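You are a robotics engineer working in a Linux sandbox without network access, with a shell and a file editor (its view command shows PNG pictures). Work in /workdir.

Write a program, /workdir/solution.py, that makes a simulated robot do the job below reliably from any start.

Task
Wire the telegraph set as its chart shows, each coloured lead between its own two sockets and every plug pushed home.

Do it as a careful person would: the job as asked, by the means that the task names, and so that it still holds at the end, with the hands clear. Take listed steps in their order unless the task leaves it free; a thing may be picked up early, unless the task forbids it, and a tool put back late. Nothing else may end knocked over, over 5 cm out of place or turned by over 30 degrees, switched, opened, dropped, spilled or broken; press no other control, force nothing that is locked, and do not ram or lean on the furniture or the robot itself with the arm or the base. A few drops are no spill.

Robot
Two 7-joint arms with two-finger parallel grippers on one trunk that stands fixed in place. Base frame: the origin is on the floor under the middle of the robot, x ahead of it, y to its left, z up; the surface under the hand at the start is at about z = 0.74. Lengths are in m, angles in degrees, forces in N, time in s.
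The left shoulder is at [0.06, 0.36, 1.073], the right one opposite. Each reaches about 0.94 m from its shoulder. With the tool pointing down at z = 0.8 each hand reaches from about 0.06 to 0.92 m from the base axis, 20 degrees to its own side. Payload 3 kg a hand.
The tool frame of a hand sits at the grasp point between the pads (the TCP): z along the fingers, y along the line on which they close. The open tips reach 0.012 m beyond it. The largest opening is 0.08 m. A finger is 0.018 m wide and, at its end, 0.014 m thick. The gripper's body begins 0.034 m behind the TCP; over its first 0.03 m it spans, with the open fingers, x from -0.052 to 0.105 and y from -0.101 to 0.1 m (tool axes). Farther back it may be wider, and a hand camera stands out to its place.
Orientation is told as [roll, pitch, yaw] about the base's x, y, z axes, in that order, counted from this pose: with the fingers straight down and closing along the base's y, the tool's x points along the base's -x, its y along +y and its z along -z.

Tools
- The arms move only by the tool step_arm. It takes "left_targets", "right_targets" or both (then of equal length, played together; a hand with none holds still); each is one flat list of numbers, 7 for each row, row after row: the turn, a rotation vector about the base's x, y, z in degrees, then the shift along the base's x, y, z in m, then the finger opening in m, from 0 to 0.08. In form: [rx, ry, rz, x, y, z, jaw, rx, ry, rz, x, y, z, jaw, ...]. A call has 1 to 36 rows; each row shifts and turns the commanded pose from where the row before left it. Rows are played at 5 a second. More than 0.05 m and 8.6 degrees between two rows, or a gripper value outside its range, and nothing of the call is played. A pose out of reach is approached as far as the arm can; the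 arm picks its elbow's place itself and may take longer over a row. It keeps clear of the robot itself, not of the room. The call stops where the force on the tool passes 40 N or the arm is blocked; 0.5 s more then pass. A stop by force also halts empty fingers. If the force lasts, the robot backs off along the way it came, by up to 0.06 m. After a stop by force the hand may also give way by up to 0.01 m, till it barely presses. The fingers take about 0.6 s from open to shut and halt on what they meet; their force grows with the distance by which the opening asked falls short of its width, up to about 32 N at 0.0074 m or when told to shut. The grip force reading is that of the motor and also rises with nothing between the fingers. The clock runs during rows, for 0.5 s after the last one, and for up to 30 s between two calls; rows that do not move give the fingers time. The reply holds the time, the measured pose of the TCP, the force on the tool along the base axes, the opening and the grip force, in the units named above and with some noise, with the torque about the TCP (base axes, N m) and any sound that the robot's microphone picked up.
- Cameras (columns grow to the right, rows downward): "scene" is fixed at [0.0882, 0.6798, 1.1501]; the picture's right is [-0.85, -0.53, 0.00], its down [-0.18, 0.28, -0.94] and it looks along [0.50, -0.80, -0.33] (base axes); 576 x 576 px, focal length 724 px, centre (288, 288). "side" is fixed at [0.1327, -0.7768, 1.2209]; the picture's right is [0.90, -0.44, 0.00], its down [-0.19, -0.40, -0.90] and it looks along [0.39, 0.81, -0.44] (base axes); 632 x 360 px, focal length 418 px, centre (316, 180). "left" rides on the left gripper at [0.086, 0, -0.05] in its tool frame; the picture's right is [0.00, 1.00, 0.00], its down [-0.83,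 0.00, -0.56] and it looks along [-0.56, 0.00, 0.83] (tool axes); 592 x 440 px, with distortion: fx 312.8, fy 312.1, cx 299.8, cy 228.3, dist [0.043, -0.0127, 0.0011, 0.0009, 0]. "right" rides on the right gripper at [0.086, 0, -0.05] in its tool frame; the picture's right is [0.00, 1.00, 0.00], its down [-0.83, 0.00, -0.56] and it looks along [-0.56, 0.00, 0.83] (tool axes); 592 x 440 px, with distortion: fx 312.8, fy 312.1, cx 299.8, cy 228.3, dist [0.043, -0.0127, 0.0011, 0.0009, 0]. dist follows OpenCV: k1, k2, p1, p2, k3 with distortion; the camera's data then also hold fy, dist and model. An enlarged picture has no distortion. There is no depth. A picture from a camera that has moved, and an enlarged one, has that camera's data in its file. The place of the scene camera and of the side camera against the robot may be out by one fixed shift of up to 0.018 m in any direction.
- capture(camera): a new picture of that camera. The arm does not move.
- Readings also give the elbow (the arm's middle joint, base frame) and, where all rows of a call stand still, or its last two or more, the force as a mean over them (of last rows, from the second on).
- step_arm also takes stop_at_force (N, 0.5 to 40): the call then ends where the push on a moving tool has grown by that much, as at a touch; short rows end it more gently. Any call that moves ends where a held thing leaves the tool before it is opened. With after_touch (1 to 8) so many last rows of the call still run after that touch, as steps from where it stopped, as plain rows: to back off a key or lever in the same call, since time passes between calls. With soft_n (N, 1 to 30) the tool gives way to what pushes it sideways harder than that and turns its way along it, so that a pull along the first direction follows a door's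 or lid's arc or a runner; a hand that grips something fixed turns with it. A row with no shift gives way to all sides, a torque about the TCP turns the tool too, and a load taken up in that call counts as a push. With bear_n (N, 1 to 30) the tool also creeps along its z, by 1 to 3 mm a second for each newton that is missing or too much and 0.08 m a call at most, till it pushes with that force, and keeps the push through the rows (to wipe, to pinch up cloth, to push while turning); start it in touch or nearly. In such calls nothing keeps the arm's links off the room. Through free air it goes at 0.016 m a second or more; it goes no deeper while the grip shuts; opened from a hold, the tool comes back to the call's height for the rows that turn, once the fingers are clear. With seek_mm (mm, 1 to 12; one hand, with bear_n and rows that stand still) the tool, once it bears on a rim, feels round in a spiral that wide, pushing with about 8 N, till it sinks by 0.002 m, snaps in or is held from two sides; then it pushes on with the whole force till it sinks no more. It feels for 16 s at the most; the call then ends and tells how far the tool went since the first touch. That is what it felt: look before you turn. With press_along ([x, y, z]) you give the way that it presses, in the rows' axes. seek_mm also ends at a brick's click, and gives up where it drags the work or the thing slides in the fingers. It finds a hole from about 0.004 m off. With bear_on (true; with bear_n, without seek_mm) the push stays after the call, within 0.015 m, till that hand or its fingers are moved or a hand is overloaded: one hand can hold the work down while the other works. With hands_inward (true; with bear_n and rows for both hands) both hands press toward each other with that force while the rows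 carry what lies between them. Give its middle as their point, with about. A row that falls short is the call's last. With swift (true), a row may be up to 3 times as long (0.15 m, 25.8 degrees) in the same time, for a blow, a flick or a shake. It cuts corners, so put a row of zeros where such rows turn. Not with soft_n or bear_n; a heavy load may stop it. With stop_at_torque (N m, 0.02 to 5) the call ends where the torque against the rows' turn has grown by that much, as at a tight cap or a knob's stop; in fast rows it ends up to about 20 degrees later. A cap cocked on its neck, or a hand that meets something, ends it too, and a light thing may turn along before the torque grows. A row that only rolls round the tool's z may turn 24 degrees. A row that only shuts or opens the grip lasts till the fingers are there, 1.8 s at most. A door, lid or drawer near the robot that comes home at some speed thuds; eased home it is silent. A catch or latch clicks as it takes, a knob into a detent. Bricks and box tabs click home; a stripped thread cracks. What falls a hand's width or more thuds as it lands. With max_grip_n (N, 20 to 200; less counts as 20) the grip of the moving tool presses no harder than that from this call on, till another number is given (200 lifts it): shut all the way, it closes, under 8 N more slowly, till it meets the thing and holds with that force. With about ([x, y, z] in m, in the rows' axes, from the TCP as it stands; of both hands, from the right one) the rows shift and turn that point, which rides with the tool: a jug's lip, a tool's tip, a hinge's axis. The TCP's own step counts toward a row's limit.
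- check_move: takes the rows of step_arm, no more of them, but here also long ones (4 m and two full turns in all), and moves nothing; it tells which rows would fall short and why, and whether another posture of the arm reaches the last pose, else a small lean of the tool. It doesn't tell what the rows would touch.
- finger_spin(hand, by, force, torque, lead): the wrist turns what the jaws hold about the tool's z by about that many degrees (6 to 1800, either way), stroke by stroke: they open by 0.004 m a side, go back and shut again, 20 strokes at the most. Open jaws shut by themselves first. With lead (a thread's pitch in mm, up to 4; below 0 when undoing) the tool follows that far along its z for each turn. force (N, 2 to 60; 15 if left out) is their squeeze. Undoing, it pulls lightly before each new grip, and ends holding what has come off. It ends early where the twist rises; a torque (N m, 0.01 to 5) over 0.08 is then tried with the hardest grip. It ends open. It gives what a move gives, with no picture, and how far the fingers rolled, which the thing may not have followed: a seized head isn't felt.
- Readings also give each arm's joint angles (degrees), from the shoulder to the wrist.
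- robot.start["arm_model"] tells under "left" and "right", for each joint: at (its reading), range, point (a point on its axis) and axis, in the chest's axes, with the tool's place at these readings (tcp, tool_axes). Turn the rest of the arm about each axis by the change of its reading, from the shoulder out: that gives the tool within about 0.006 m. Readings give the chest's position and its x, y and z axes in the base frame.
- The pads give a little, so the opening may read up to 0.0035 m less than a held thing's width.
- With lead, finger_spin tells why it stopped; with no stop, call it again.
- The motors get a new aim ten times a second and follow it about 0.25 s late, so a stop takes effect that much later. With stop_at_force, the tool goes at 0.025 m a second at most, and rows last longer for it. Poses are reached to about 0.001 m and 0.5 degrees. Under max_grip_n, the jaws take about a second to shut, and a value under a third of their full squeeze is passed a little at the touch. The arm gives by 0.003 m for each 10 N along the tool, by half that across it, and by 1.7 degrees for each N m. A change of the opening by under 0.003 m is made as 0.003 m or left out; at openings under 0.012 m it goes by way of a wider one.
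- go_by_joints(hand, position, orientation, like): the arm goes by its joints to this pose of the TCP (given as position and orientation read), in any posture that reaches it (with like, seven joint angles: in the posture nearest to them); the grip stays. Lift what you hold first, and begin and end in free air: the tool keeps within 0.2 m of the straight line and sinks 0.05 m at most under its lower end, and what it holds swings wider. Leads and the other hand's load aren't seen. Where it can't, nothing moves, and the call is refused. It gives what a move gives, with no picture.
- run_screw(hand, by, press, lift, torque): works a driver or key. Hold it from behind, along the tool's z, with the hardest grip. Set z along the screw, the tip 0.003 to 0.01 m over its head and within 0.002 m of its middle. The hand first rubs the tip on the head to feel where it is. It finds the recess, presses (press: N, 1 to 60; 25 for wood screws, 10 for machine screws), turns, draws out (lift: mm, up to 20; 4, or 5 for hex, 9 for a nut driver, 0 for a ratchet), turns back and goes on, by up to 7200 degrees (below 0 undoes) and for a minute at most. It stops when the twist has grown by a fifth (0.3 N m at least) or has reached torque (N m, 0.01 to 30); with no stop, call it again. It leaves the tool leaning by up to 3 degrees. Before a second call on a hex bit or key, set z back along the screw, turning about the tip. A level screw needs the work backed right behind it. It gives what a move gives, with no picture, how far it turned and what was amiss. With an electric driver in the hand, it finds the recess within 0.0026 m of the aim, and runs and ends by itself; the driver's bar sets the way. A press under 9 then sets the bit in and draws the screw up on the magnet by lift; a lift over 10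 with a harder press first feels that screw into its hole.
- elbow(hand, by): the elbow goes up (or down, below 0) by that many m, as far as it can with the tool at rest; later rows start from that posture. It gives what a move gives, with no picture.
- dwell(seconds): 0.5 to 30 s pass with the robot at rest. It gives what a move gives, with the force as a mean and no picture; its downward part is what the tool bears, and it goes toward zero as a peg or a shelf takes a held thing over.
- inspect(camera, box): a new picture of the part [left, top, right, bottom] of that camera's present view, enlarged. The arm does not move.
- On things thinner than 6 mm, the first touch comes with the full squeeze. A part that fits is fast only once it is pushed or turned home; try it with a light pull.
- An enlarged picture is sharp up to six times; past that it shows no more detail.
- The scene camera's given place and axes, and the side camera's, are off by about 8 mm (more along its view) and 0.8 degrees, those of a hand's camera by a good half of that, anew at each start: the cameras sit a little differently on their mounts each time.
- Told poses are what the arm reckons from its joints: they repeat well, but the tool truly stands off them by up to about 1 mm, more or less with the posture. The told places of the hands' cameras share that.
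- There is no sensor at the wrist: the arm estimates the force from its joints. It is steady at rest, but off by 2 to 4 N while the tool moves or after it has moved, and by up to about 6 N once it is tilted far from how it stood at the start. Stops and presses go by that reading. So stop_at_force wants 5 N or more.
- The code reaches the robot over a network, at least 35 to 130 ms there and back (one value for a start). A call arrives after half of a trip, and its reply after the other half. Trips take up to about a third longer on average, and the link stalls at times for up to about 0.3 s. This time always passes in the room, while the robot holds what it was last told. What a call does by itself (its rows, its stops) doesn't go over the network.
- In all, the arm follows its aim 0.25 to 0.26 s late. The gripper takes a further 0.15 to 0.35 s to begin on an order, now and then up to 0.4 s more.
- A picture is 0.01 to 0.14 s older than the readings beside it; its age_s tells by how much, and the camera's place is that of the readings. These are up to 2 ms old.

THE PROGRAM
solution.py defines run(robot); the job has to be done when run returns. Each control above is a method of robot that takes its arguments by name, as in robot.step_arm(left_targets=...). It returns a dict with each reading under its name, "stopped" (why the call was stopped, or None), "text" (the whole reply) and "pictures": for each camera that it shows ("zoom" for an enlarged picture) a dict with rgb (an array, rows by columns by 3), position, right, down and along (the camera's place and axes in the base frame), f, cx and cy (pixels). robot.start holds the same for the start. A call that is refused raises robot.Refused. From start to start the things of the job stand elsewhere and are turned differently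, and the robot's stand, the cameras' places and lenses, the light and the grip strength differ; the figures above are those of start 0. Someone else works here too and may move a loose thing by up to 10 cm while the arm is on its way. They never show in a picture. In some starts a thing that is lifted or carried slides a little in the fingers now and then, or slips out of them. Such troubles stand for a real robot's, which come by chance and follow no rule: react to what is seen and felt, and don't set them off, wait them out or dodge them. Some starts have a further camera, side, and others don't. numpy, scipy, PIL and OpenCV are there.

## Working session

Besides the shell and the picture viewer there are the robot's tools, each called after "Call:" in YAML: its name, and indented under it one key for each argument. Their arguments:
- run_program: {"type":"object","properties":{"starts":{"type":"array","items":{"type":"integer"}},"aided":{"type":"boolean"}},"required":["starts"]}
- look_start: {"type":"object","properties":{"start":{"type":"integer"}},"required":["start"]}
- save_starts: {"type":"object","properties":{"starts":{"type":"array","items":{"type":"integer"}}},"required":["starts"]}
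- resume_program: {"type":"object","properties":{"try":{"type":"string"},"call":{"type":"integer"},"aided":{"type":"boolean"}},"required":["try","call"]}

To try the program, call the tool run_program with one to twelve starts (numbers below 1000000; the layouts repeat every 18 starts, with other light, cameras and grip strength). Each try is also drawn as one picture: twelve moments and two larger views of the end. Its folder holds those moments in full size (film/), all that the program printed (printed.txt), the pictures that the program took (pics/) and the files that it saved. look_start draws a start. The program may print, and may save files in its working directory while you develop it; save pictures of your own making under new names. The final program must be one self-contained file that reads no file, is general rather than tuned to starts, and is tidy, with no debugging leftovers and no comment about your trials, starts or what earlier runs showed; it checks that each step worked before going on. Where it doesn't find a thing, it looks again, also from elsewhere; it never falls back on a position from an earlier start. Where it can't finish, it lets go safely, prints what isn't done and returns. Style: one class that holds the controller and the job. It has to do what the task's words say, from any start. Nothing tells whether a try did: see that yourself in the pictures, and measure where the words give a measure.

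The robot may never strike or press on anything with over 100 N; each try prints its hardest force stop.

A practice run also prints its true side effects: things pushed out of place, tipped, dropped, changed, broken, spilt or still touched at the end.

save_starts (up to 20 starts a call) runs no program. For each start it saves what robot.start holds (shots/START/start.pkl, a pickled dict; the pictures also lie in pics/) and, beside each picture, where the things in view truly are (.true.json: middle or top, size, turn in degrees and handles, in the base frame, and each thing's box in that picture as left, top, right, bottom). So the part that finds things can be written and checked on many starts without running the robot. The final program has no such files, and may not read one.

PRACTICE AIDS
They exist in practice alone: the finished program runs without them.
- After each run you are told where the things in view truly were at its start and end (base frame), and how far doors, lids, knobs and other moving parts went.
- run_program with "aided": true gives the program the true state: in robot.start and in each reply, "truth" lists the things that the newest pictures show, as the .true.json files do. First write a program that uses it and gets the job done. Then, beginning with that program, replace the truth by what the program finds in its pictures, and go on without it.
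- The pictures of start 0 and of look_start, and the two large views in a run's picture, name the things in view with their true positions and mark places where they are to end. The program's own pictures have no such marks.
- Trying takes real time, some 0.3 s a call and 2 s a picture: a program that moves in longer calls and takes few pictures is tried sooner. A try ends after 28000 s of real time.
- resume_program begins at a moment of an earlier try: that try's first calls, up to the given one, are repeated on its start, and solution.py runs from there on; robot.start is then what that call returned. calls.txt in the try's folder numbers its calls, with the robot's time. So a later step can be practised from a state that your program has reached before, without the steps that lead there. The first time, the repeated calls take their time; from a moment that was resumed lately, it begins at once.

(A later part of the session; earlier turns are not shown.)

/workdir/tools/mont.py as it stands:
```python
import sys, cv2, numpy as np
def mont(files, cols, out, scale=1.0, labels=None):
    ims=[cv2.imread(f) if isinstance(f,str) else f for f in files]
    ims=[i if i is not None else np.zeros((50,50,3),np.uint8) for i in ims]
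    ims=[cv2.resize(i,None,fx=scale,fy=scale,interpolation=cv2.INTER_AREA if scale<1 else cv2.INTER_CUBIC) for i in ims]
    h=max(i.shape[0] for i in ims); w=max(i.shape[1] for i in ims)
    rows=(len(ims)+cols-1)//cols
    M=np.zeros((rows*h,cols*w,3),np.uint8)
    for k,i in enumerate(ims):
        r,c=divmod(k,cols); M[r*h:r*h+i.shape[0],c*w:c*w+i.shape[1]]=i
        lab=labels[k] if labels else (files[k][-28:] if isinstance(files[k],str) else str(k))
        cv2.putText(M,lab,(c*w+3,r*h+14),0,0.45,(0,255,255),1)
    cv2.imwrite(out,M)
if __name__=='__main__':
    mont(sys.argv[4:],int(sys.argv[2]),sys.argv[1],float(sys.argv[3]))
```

View /workdir/tmp/m1.png

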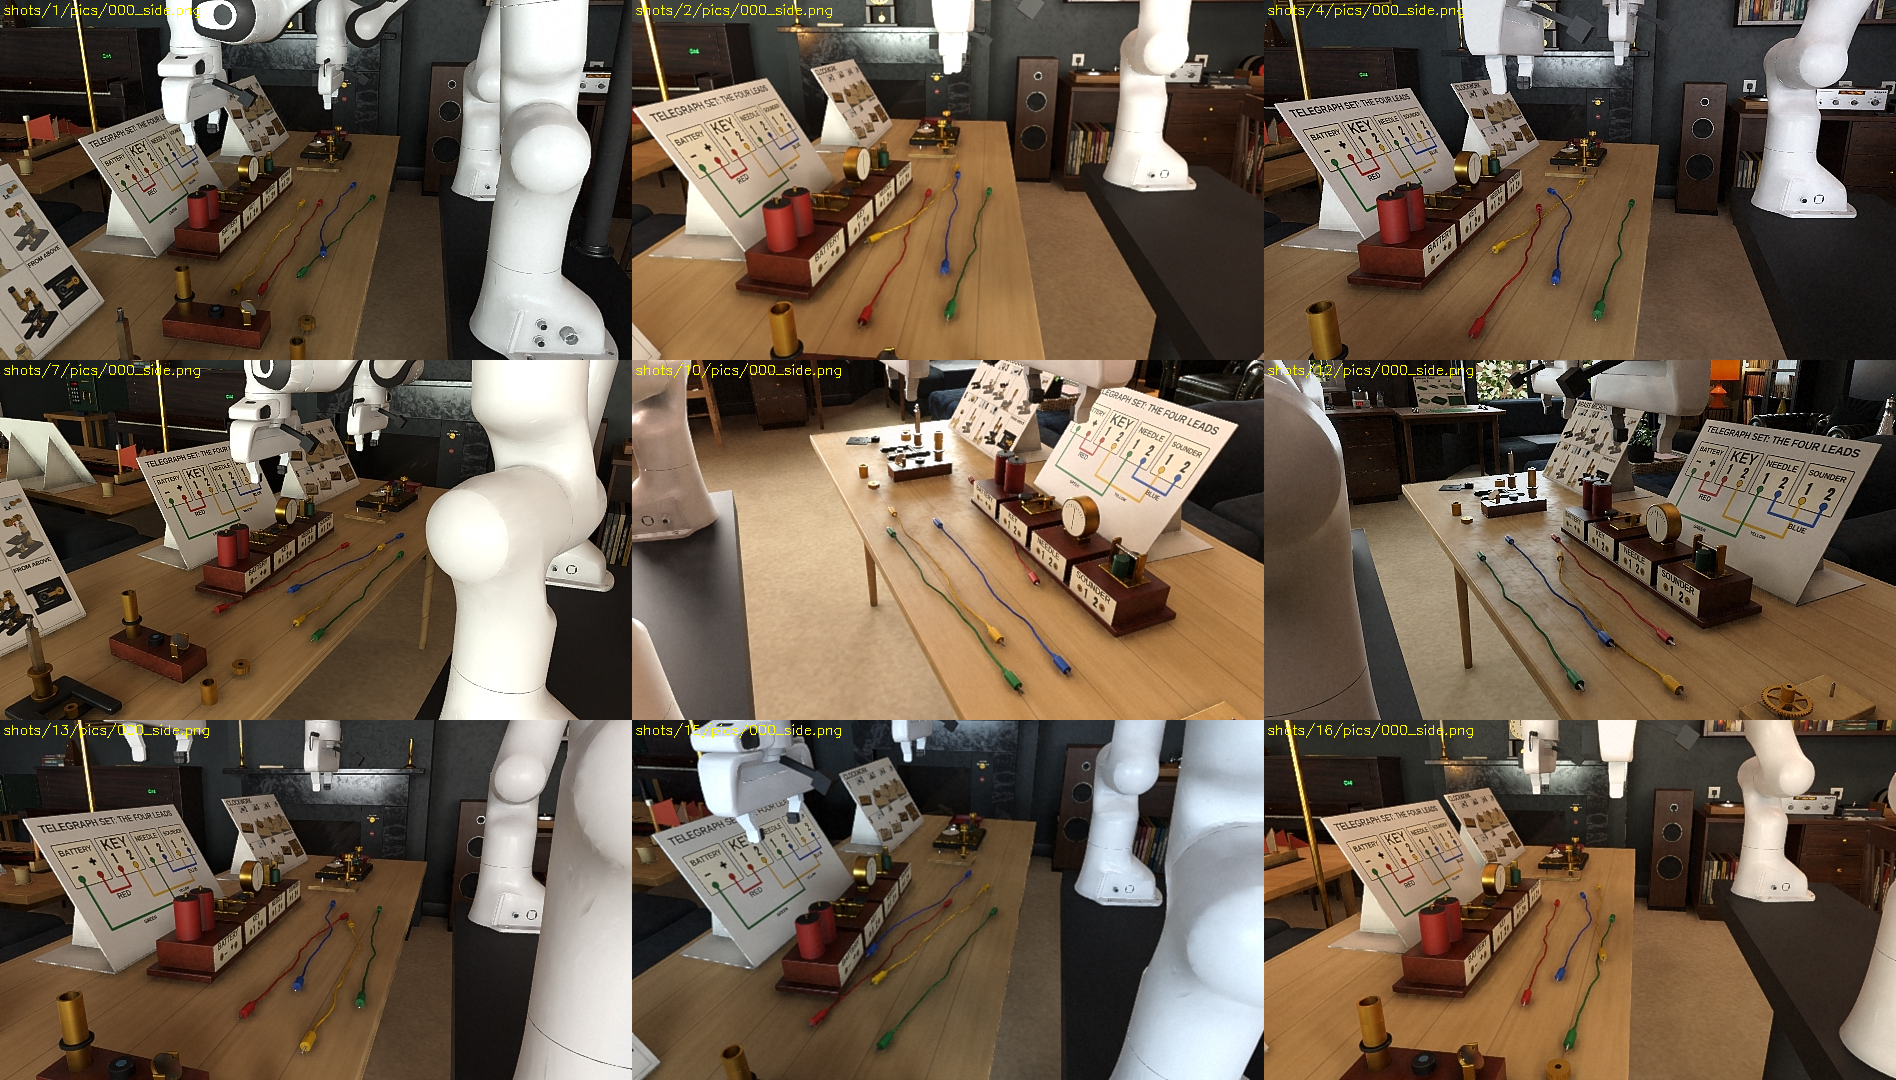

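View /workdir/tmp/m2.png

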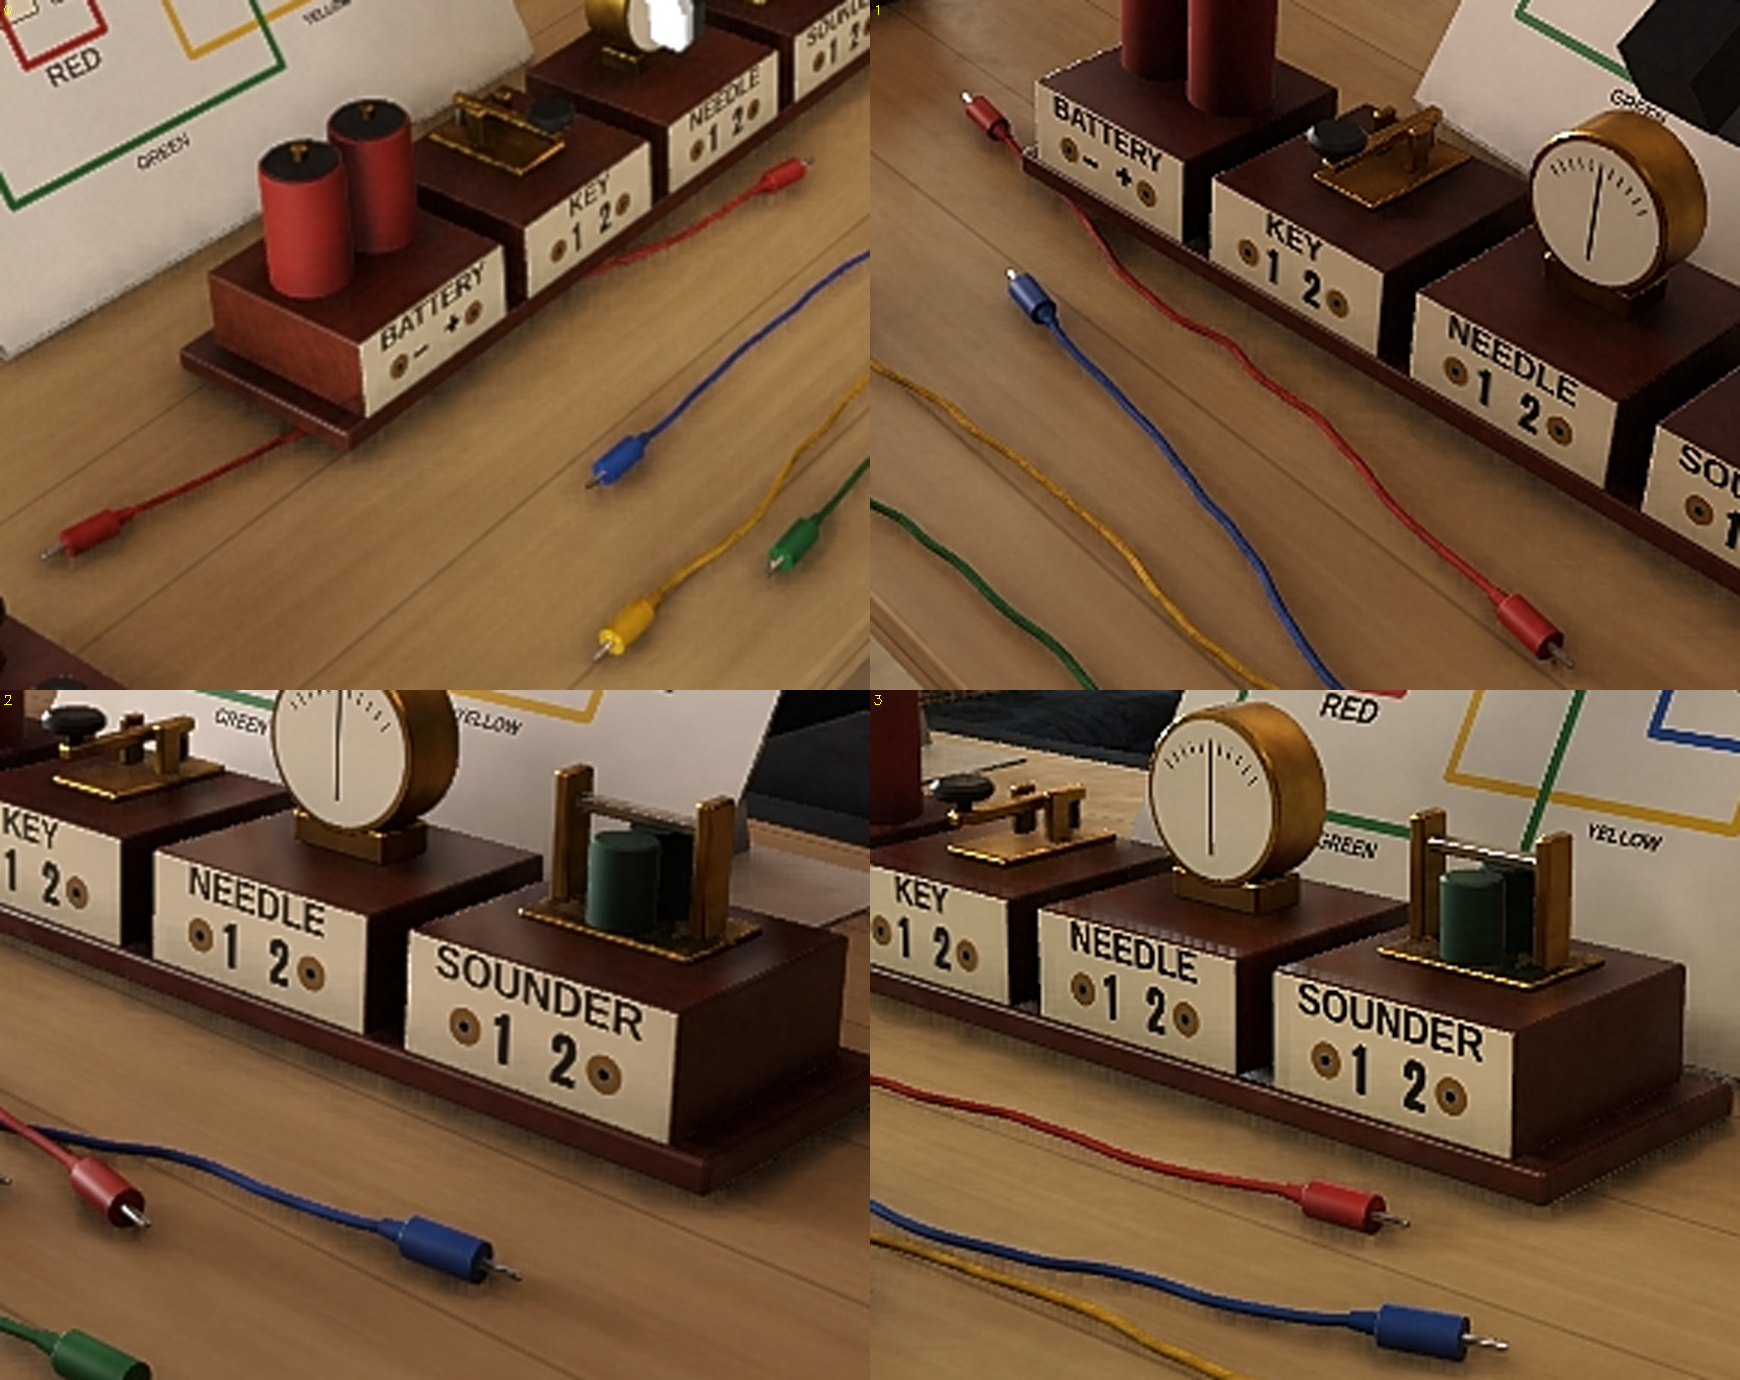

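```bash
cd /workdir; cat > tools/base.py <<'E'
import numpy as np, cv2, pickle, time
from scipy.spatial.transform import Rotation as Rot
R0=np.diag([-1.,1.,-1.])
def ori(roll,pitch,yaw): return Rot.from_euler('xyz',[roll,pitch,yaw],degrees=True).as_matrix()@R0
class X:
    def __init__(s,robot):
        s.r=robot; s.st=robot.start; s.jaw={h:robot.start[h+'_opening'] for h in('left','right')}; s.n=0; s.log=[]
    def pose(s,h): return np.array(s.st[h+'_position']),ori(*s.st[h+'_orientation'])
    def call(s,name,**k):
        t=time.time(); r=getattr(s.r,name)(**k)
        if 'left_position' in r: s.st=r
        s.last=r
        return r
    def show(s,h,tag=''):
        r=s.st; print(tag,'t',r['time'],h,r[h+'_position'],r[h+'_orientation'],'F',r[h+'_ft_force'],'T',r[h+'_torque'],'jaw',r[h+'_opening'],r[h+'_finger_force'],'q',r[h+'_joint angles'],'stop',r['stopped'],'pics',list(r.get('pictures',{})))
    def rows(s,h,p,R,jaw=None,step=0.04,turn=7):
        p0,Rc=s.pose(h)
        if jaw is not None: s.jaw[h]=jaw
        rv=Rot.from_matrix(R@Rc.T).as_rotvec(degrees=True); d=np.array(p)-p0
        n=int(max(1,np.ceil(np.linalg.norm(d)/step),np.ceil(np.linalg.norm(rv)/turn)))
        return [float(v) for v in [*(rv/n),*(d/n),s.jaw[h]]]*n
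    def go(s,h,p,R,jaw=None,step=0.04,turn=7,**k):
        r=s.call('step_arm',**{h+'_targets':s.rows(h,p,R,jaw,step,turn)},**k); s.show(h,'go'); return r
    def rel(s,h,d,n=1,jaw=None,**k):
        if jaw is not None: s.jaw[h]=jaw
        r=s.call('step_arm',**{h+'_targets':[0,0,0,*[float(v)/n for v in d],s.jaw[h]]*n},**k); s.show(h,'rel'); return r
    def snap(s,cam,box=None,tag=''):
        r=s.call('capture',camera=cam) if box is None else s.call('inspect',camera=cam,box=[int(b) for b in box])
        pic=r['pictures']['zoom' if box is not None else cam]
        s.log.append(dict(tag=tag,cam=cam,box=box,pic=pic,st={k:v for k,v in s.st.items() if k not in('pictures',)}))
        return pic
    def save(s): pickle.dump(s.log,open('log.pkl','wb'))
E
cat > tools/e1.py <<'E'
def run(robot):
    x=X(robot)
    print(robot.start.keys())
    x.go('left',[0.45,0.25,0.95],ori(0,0,0))
    print(x.last['text']); print(x.last.keys())
    x.go('right',[0.45,-0.2,0.95],ori(0,0,0))
    x.snap('left'); print(x.last['text']); print(x.last.keys())
    x.snap('right')
    x.go('left',[0.45,0.08,0.83],ori(0,-20,7),jaw=0.08)
    x.snap('left')
    p=x.snap('left',[150,50,450,250]); print(x.last['text']); print({k:(v if k!='rgb' else v.shape) for k,v in p.items()})
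    x.go('left',[0.48,0.0,0.80],ori(0,-15,7),jaw=0.014)
    x.snap('left')
    p=x.snap('left',[250,150,350,250]); print({k:(v if k!='rgb' else v.shape) for k,v in p.items()})
    p=x.snap('left',[200,250,400,440]); print({k:(v if k!='rgb' else v.shape) for k,v in p.items()})
    x.go('left',[0.40,0.15,0.90],ori(0,0,0),jaw=0.03)
    x.go('right',[0.40,-0.15,0.93],ori(0,-40,90))
    x.snap('right')
    x.go('right',[0.45,-0.2,0.85],ori(0,-20,7))
    x.snap('right')
    x.go('right',[0.5,-0.3,0.88],ori(0,-10,40))
    x.snap('right')
    x.go('right',[0.55,-0.1,0.97],ori(0,30,7))
    x.snap('right')
    x.save()
E
cat tools/base.py tools/e1.py > solution.py
```

```text
(no output)
```

Call:
run_program:
  starts: [0]
  aided: true

```text
start 0: the program ran to its end; ended at 20 s after 20 calls; force stops 0; side effects: none; picture: runs/002_start0/film.png
truly, at the start (base frame, m): red lead middle [0.432, -0.025, 0.743]; red plug middle [0.473, 0.209, 0.747], turned -9.0 degrees; red plug middle [0.392, -0.259, 0.747], turned 170.0 degrees; yellow lead middle [0.352, -0.131, 0.743]; yellow plug middle [0.338, 0.106, 0.747], turned 4.0 degrees; yellow plug middle [0.37, -0.369, 0.747], turned -176.0 degrees; blue lead middle [0.469, -0.145, 0.743]; blue plug middle [0.434, 0.085, 0.75], turned 22.0 degrees; blue plug middle [0.465, -0.382, 0.747], turned -179.0 degrees; green lead middle [0.419, 0.045, 0.743]; green plug middle [0.458, 0.278, 0.747], turned -3.0 degrees; green plug middle [0.334, -0.174, 0.747], turned 147.0 degrees; lens tube middle [0.555, 0.415, 0.8], turned -90.0 degrees; telegraph set middle [0.616, -0.11, 0.813], turned -83.0 degrees; black eyepiece middle [0.5, 0.415, 0.77], turned -90.0 degrees; wiring chart middle [0.838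, -0.109, 0.873], turned -94.0 degrees
truly, at the end (base frame, m): red lead middle [0.432, -0.025, 0.743]; red plug middle [0.473, 0.209, 0.747], turned -9.0 degrees; red plug middle [0.392, -0.259, 0.747], turned 170.0 degrees; yellow lead middle [0.352, -0.131, 0.743]; yellow plug middle [0.338, 0.106, 0.747], turned 4.0 degrees; yellow plug middle [0.37, -0.369, 0.747], turned -176.0 degrees; blue lead middle [0.469, -0.145, 0.743]; blue plug middle [0.434, 0.085, 0.75], turned 22.0 degrees; blue plug middle [0.465, -0.382, 0.747], turned -179.0 degrees; green lead middle [0.419, 0.045, 0.743]; green plug middle [0.458, 0.278, 0.747], turned -3.0 degrees; green plug middle [0.334, -0.174, 0.747], turned 147.0 degrees; telegraph set middle [0.616, -0.11, 0.813], turned -83.0 degrees; knurled nut middle [0.355, 0.37, 0.747], turned -90.0 degrees; swivel mirror middle [0.444, 0.415, 0.784], turned -75.0 degrees; black eyepiece middle [0.5, 0.415, 0.77], turned -90.0 degrees
orque', 'right_opening', 'right_finger_force', 'right_joint angles', 'right_elbow', "left joints allow a turn about the tool's z of", 'chest position', 'chest axes', 'truth', 'pictures'])
go t 3.7 right [0.4494, -0.1991, 0.9493] [0.0, -0.2, -0.1] F [0.3, -0.6, 0.1] T [0.08, 0.12, -0.03] jaw 0.08 0.1 q [11.2, -10.6, 11.6, 150.7, 3.2, 39.6, 20.3] stop None pics []
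taken
dict_keys(['stopped', 'text', 'taken', 'truth', 'pictures'])
go t 5.6 left [0.4505, 0.0805, 0.8297] [0.3, -20.0, 7.1] F [-5.0, -1.0, 0.7] T [-0.11, -0.48, -0.03] jaw 0.08 0.0 q [27.6, 15.4, 4.1, 142.6, -65.7, 15.0, 101.7] stop None pics []
1.99 times; it has an f, cx and cy of its own
{'position': array([0.3536, 0.0678, 0.848 ]), 'right': array([-0.1237,  0.9923,  0.0043]), 'down': array([0.5817, 0.069 , 0.8105]), 'along': array([ 0.804 ,  0.1027, -0.5857]), 'f': 623.0, 'cx': 295.9, 'cy': 376.3, 'age_s': 0.05, 'rgb': (444, 592, 3)}
go t 7.0 left [0.48, -0.0005, 0.8002] [-0.2, -15.0, 6.8] F [-4.1, -2.7, -1.4] T [0.03, -0.5, 0.09] jaw 0.0138 0.1 q [26.9, 27.9, 11.5, 128.1, -50.5, 20.2, 90.5] stop None pics []
{'position': array([ 0.3848, -0.0119,  0.8265]), 'right': array([-0.1196,  0.9928, -0.0053]), 'down': array([0.6484, 0.0822, 0.7568]), 'along': array([ 0.7519,  0.0871, -0.6535]), 'f': 1387.3, 'cx': 295.0, 'cy': 347.3, 'age_s': 0.05, 'rgb': (444, 592, 3)}
{'position': array([ 0.3847, -0.0119,  0.8265]), 'right': array([-0.1194,  0.9929, -0.0056]), 'down': array([0.6483, 0.0822, 0.757 ]), 'along': array([ 0.752 ,  0.0868, -0.6534]), 'f': 744.1, 'cx': 295.6, 'cy': -51.5, 'age_s': 0.033, 'rgb': (444, 592, 3)}
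go t 8.7 left [0.3995, 0.1503, 0.8997] [-0.4, -0.1, -0.2] F [-0.8, -2.9, -0.3] T [0.23, -0.2, 0.06] jaw 0.0299 0.1 q [1.7, -7.7, 31.4, 156.3, 8.5, 30.3, 25.3] stop None pics []
go t 12.1 right [0.4015, -0.1501, 0.9305] [-0.3, -40.2, 90.3] F [-0.1, -1.2, -1.2] T [0.29, 0.19, -0.05] jaw 0.08 0.0 q [49.0, -13.3, -25.7, 159.3, 66.5, 33.8, -124.6] stop None pics []
go t 15.5 right [0.4491, -0.1994, 0.8498] [0.3, -19.9, 6.6] F [0.5, 0.1, -0.5] T [0.19, 0.01, -0.05] jaw 0.08 0.1 q [66.1, 11.1, -27.5, 155.4, 67.8, -5.9, -35.3] stop None pics []
go t 17.2 right [0.5, -0.3005, 0.8799] [0.2, -9.8, 40.1] F [-0.5, -0.3, -1.7] T [0.07, 0.03, -0.22] jaw 0.08 0.2 q [62.9, 3.3, -53.2, 152.5, 24.6, 18.7, -53.1] stop None pics []
go t 20.2 right [0.5512, -0.0999, 0.9699] [-0.2, 29.8, 7.2] F [-0.5, -0.7, -1.3] T [0.07, 0.18, -0.15] jaw 0.08 0.0 q [63.1, 33.2, -46.5, 96.1, 27.2, 92.2, 1.2] stop None pics []
```

```bash
cd /workdir; ls -R runs/002_start0 | head -80; head -c 3500 runs/002_start0/printed.txt; cat runs/002_start0/calls.txt | cut -c1-200
```

```text
runs/002_start0:
calls.txt
film
film.png
log.pkl
pics
printed.txt
solution.py

runs/002_start0/film:
00_0s.png
01_0s.png
02_6s.png
03_6s.png
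04_6s.png
05_12s.png
06_12s.png
07_17s.png
08_17s.png
09_17s.png
10_20s.png
11_20s.png

runs/002_start0/pics:
000_left.json
000_left.png
000_right.json
000_right.png
000_scene.json
000_scene.png
000_side.json
000_side.png
003_left.json
003_left.png
004_right.json
004_right.png
007_left.json
007_left.png
008_zoom.json
008_zoom.png
010_left.json
010_left.png
011_zoom.json
011_zoom.png
012_zoom.json
012_zoom.png
016_right.json
016_right.png
018_right.json
018_right.png
021_right.json
021_right.png
023_right.json
023_right.png
dict_keys(['stopped', 'text', 'time', 'left_position', 'left_orientation', 'left_ft_force', 'left_torque', 'left_opening', 'left_finger_force', 'left_joint angles', 'left_elbow', 'right_position', 'right_orientation', 'right_ft_force', 'right_torque', 'right_opening', 'right_finger_force', 'right_joint angles', 'right_elbow', 'chest position', 'chest axes', 'truth', 'pictures', 'arm_model'])
go t 1.8 left [0.4493, 0.2499, 0.9495] [-0.1, -0.2, 0.0] F [-1.7, -2.5, 0.0] T [0.25, -0.32, 0.28] jaw 0.08 0.1 q [14.3, -13.4, 1.5, 153.8, 0.7, 39.3, 15.2] stop None pics []
time: 1.8
left_position: [0.4493, 0.2499, 0.9495]
left_orientation: [-0.1, -0.2, 0.0]
left_ft_force: [-1.7, -2.5, 0.0]
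left_torque: [0.25, -0.32, 0.28]
left_opening: 0.08
left_finger_force: 0.1
left_joint angles: [14.3, -13.4, 1.5, 153.8, 0.7, 39.3, 15.2]
left_elbow: [0.0661, 0.356, 1.3999]
right_position: [0.6041, -0.3292, 1.1088]
right_orientation: [0.0, -0.1, 0.0]
right_ft_force: [-0.3, -0.2, -0.5]
right_torque: [0.16, 0.13, -0.07]
right_opening: 0.08
right_finger_force: 0.0
right_joint angles: [2.5, -2.0, 0.8, 115.3, 0.1, 66.6, 3.2]
right_elbow: [0.1311, -0.3559, 1.3921]
left joints allow a turn about the tool's z of: [270.0, -110.0]
chest position: [0.0002, -0.0, 1.073]
chest axes: [[1.0, 0.0001, -0.0001], [-0.0001, 1.0, 0.0001], [0.0001, -0.0001, 1.0]]
dict_keys(['stopped', 'text', 'time', 'left_position', 'left_orientation', 'left_ft_force', 'left_torque', 'left_opening', 'left_finger_force', 'left_joint angles', 'left_elbow', 'right_position', 'right_orientation', 'right_ft_force', 'right_torque', 'right_opening', 'right_finger_force', 'right_joint angles', 'right_elbow', "left joints allow a turn about the tool's z of", 'chest position', 'chest axes', 'truth', 'pictures'])
go t 3.7 right [0.4494, -0.1991, 0.9493] [0.0, -0.2, -0.1] F [0.3, -0.6, 0.1] T [0.08, 0.12, -0.03] jaw 0.08 0.1 q [11.2, -10.6, 11.6, 150.7, 3.2, 39.6, 20.3] stop None pics []
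taken
dict_keys(['stopped', 'text', 'taken', 'truth', 'pictures'])
go t 5.6 left [0.4505, 0.0805, 0.8297] [0.3, -20.0, 7.1] F [-5.0, -1.0, 0.7] T [-0.11, -0.48, -0.03] jaw 0.08 0.0 q [27.6, 15.4, 4.1, 142.6, -65.7, 15.0, 101.7] stop None pics []
1.99 times; it has an f, cx and cy of its own
{'position': array([0.3536, 0.0678, 0.848 ]), 'right': array([-0.1237,  0.9923,  0.0043]), 'down': array([0.5817, 0.069 , 0.8105]), 'along': array([ 0.804 ,  0.1027, -0.5857]), 'f': 623.0, 'cx': 295.9, 'cy': 376.3, 'age_s': 0.05, 'rgb': (444, 592, 3)}
go t 7.0 left [0.48, -0.0005, 0.8002] [-0.2, -15.0, 6.8] F [-4.1, -2.7, -1.4] T [0.03, -0.5, 0.09] jaw 0.0138 0.1 q [26.9, 27.9, 11.5, 128.1, -50.5, 20.2, 90.5] stop None pics []
{'position': array([ 0.3848, -0.0119,  0.8265]), 'right': array([-0.1196,  0.9928, -0.0053]), 'down': array([0.6484, 0.0822, 0.7568]), 'along': array([ 0.7519,  0.0871, -0.6535]), 'f': 1387.3, 'cx': 295.0, 'cy': 347.3, 'age_s': 0.05, 'rgb': (444, 592, 3)}
{'position': array([ 0.3847, -0.0119,  0.8265]), 'right': array([-0.1194,  0.9929, -0.0056]), 'down': array([0.6483, 0.0822, 0.757 ]), 'along': array([ 0.752 ,  0.0868, -0.6534]), 'f': 744.1, 'cx': 295.6, 'cy': -51.5, 'age_s': 0.033, 'rgb': (444, 592, 3)}
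go t 8.7 left [0.3995, 0.1503, 0.8997] [-0.4, -0.1, -0.2] F [-0.8, -2.9, -0.3] T [0.23, -0.2, 0.06] jaw 0.0299 0.1 q [1.7, -7.7, 31.4, 156.3, 8.5, 30.3, 25.3] stop None pics []
go t 12.1 right [0.4015, -0.1501, 0.9305] [-0.3, -40.2, 90.3] F [-0.1, -1.2, -1.2] T [0.29, 0.19, -0.05] jaw 0.08 0.0 q [49.0, -13.3, -25.7,1 1.8 s step_arm
2 3.7 s step_arm
3 3.8 s capture
4 3.8 s capture
5 5.6 s step_arm
6 5.7 s capture
7 5.7 s inspect
8 7.0 s step_arm
9 7.0 s capture
10 7.1 s inspect
11 7.1 s inspect
12 8.7 s step_arm
13 12.1 s step_arm
14 12.1 s capture
15 15.5 s step_arm
16 15.6 s capture
17 17.2 s step_arm
18 17.3 s capture
19 20.2 s step_arm
20 20.2 s capture
```

View /workdir/runs/002_start0/film.png

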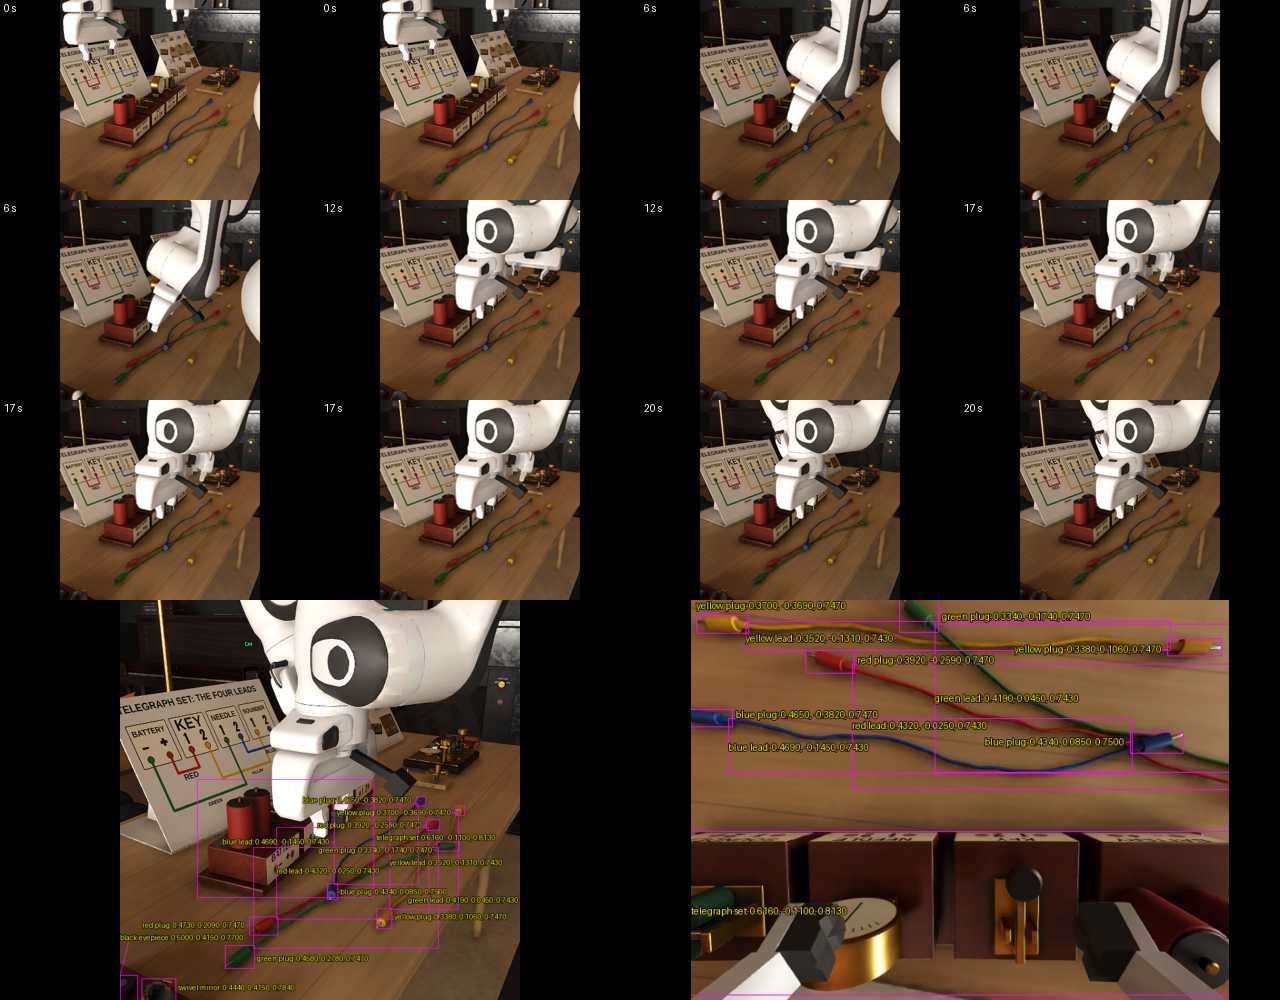

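```bash
cd /workdir; python3 tools/mont.py tmp/m1.png 3 1 runs/002_start0/pics/0{03,04,07,08,10,11,12,16,18,21,23}*.png
```

```text
(no output)
```

View /workdir/tmp/m1.png

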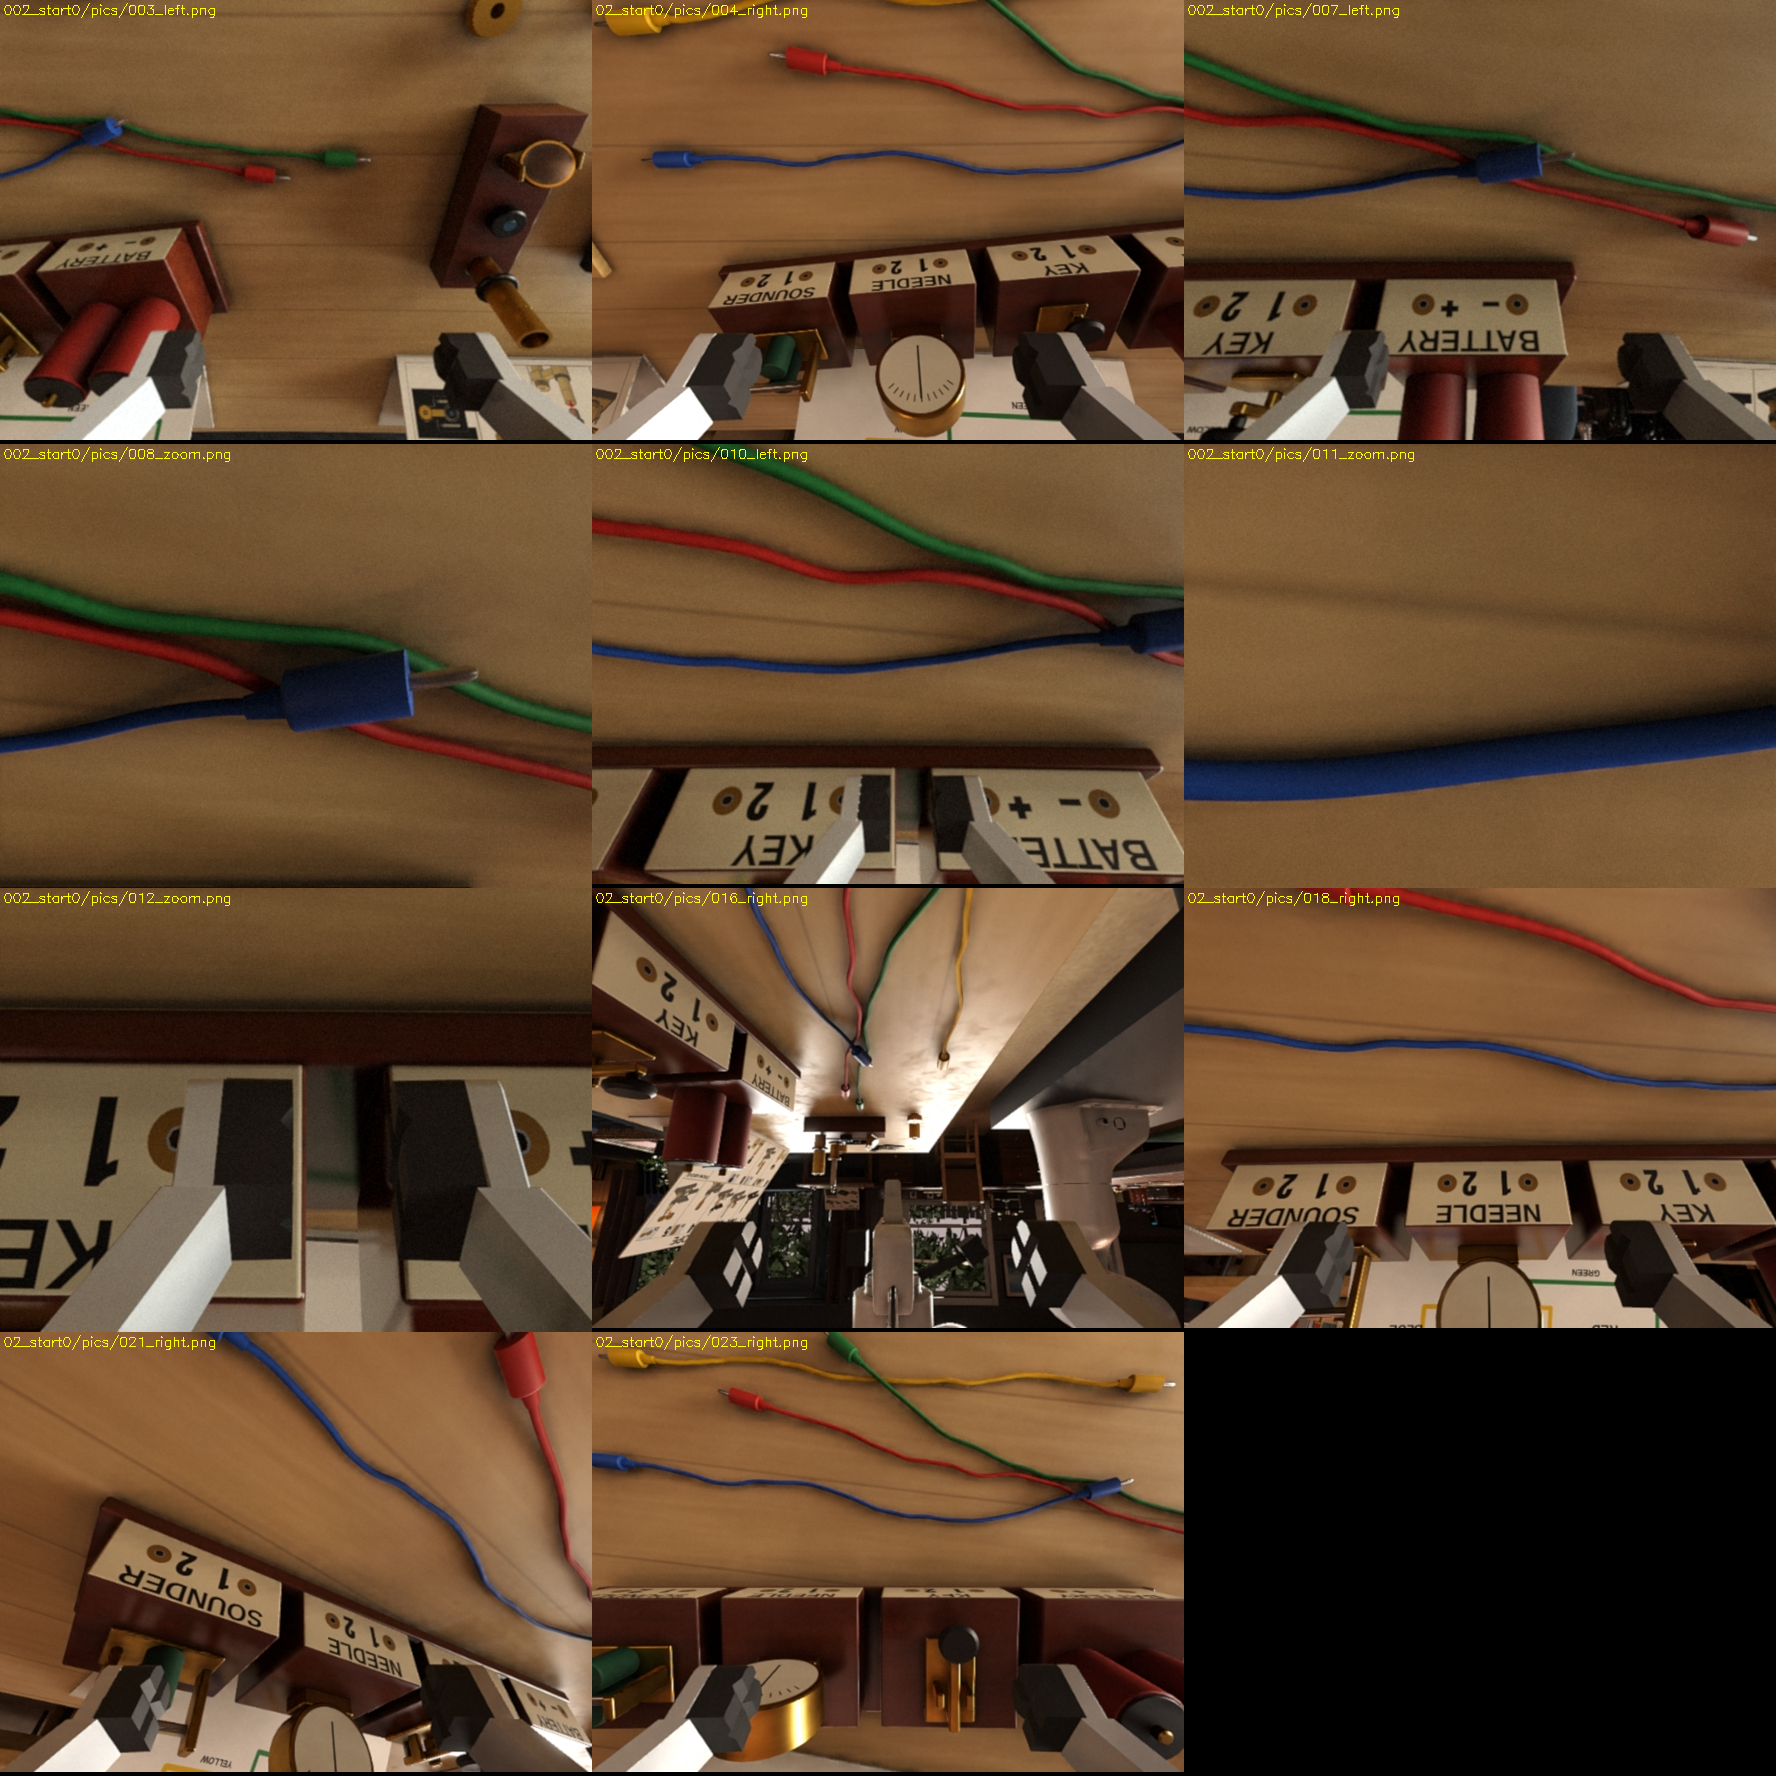

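```bash
cd /workdir; cat > tools/cam.py <<'E'
import numpy as np, cv2
class Cam:
    def __init__(s,pic):
        s.C=np.array(pic['position'],float); M=np.array([pic['right'],pic['down'],pic['along']],float)
        u,_,v=np.linalg.svd(M); s.M=u@v
        s.K=np.array([[pic['f'],0,pic['cx']],[0,pic.get('fy',pic['f']),pic['cy']],[0,0,1.]]); s.d=np.array(pic.get('dist',[0]*5),float); s.rgb=pic.get('rgb')
    def proj(s,P):
        P=np.asarray(P,float); q=(P-s.C)@s.M.T; x=q[...,0]/q[...,2]; y=q[...,1]/q[...,2]; r=x*x+y*y; k1,k2,p1,p2,_=s.d
        g=1+k1*r+k2*r*r; xd=x*g+2*p1*x*y+p2*(r+2*x*x); yd=y*g+p1*(r+2*y*y)+2*p2*x*y
        return np.stack([s.K[0,0]*xd+s.K[0,2],s.K[1,1]*yd+s.K[1,2]],-1)
    def ray(s,uv):
        n=cv2.undistortPoints(np.asarray(uv,float).reshape(-1,1,2),s.K,s.d).reshape(-1,2)
        return np.c_[n,np.ones(len(n))]@s.M
    def warp(s,o,a,b,na,nb):
        P=np.asarray(o)+np.arange(na)[None,:,None]*np.asarray(a)+np.arange(nb)[:,None,None]*np.asarray(b)
        uv=s.proj(P).astype(np.float32)-0.5
        return cv2.remap(s.rgb,uv[...,0],uv[...,1],cv2.INTER_CUBIC)
E
python3 - <<'E'
import sys; sys.path.insert(0,'tools')
from cam import *; import pickle
L=pickle.load(open('runs/002_start0/log.pkl','rb'))
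print([ (l['cam'],l['box']) for l in L])
yaw=np.radians(7); n=np.array([np.cos(yaw),np.sin(yaw),0]); t=np.array([np.sin(yaw),-np.cos(yaw),0])
c=np.array([0.616,-0.11,0])
ims=[]
for i in [0,1,2,4,8,9]:
    cam=Cam(L[i]['pic'])
    o=c-n*0.055-t*0.28+[0,0,0.82]
    w=cam.warp(o,t/3000,[0,0,-1/3000],1680,270)
    for k in range(0,1680,150): cv2.line(w,(k+90,0),(k+90,12),(255,255,0),1)
    for k in range(0,270,30): cv2.line(w,(0,k),(12,k),(255,255,0),1)
    ims.append(w)
cv2.imwrite('tmp/m1.png',np.vstack(ims)[...,::-1])
E
```

```text
[('left', None), ('right', None), ('left', None), ('left', [150, 50, 450, 250]), ('left', None), ('left', [250, 150, 350, 250]), ('left', [200, 250, 400, 440]), ('right', None), ('right', None), ('right', None), ('right', None)]
```

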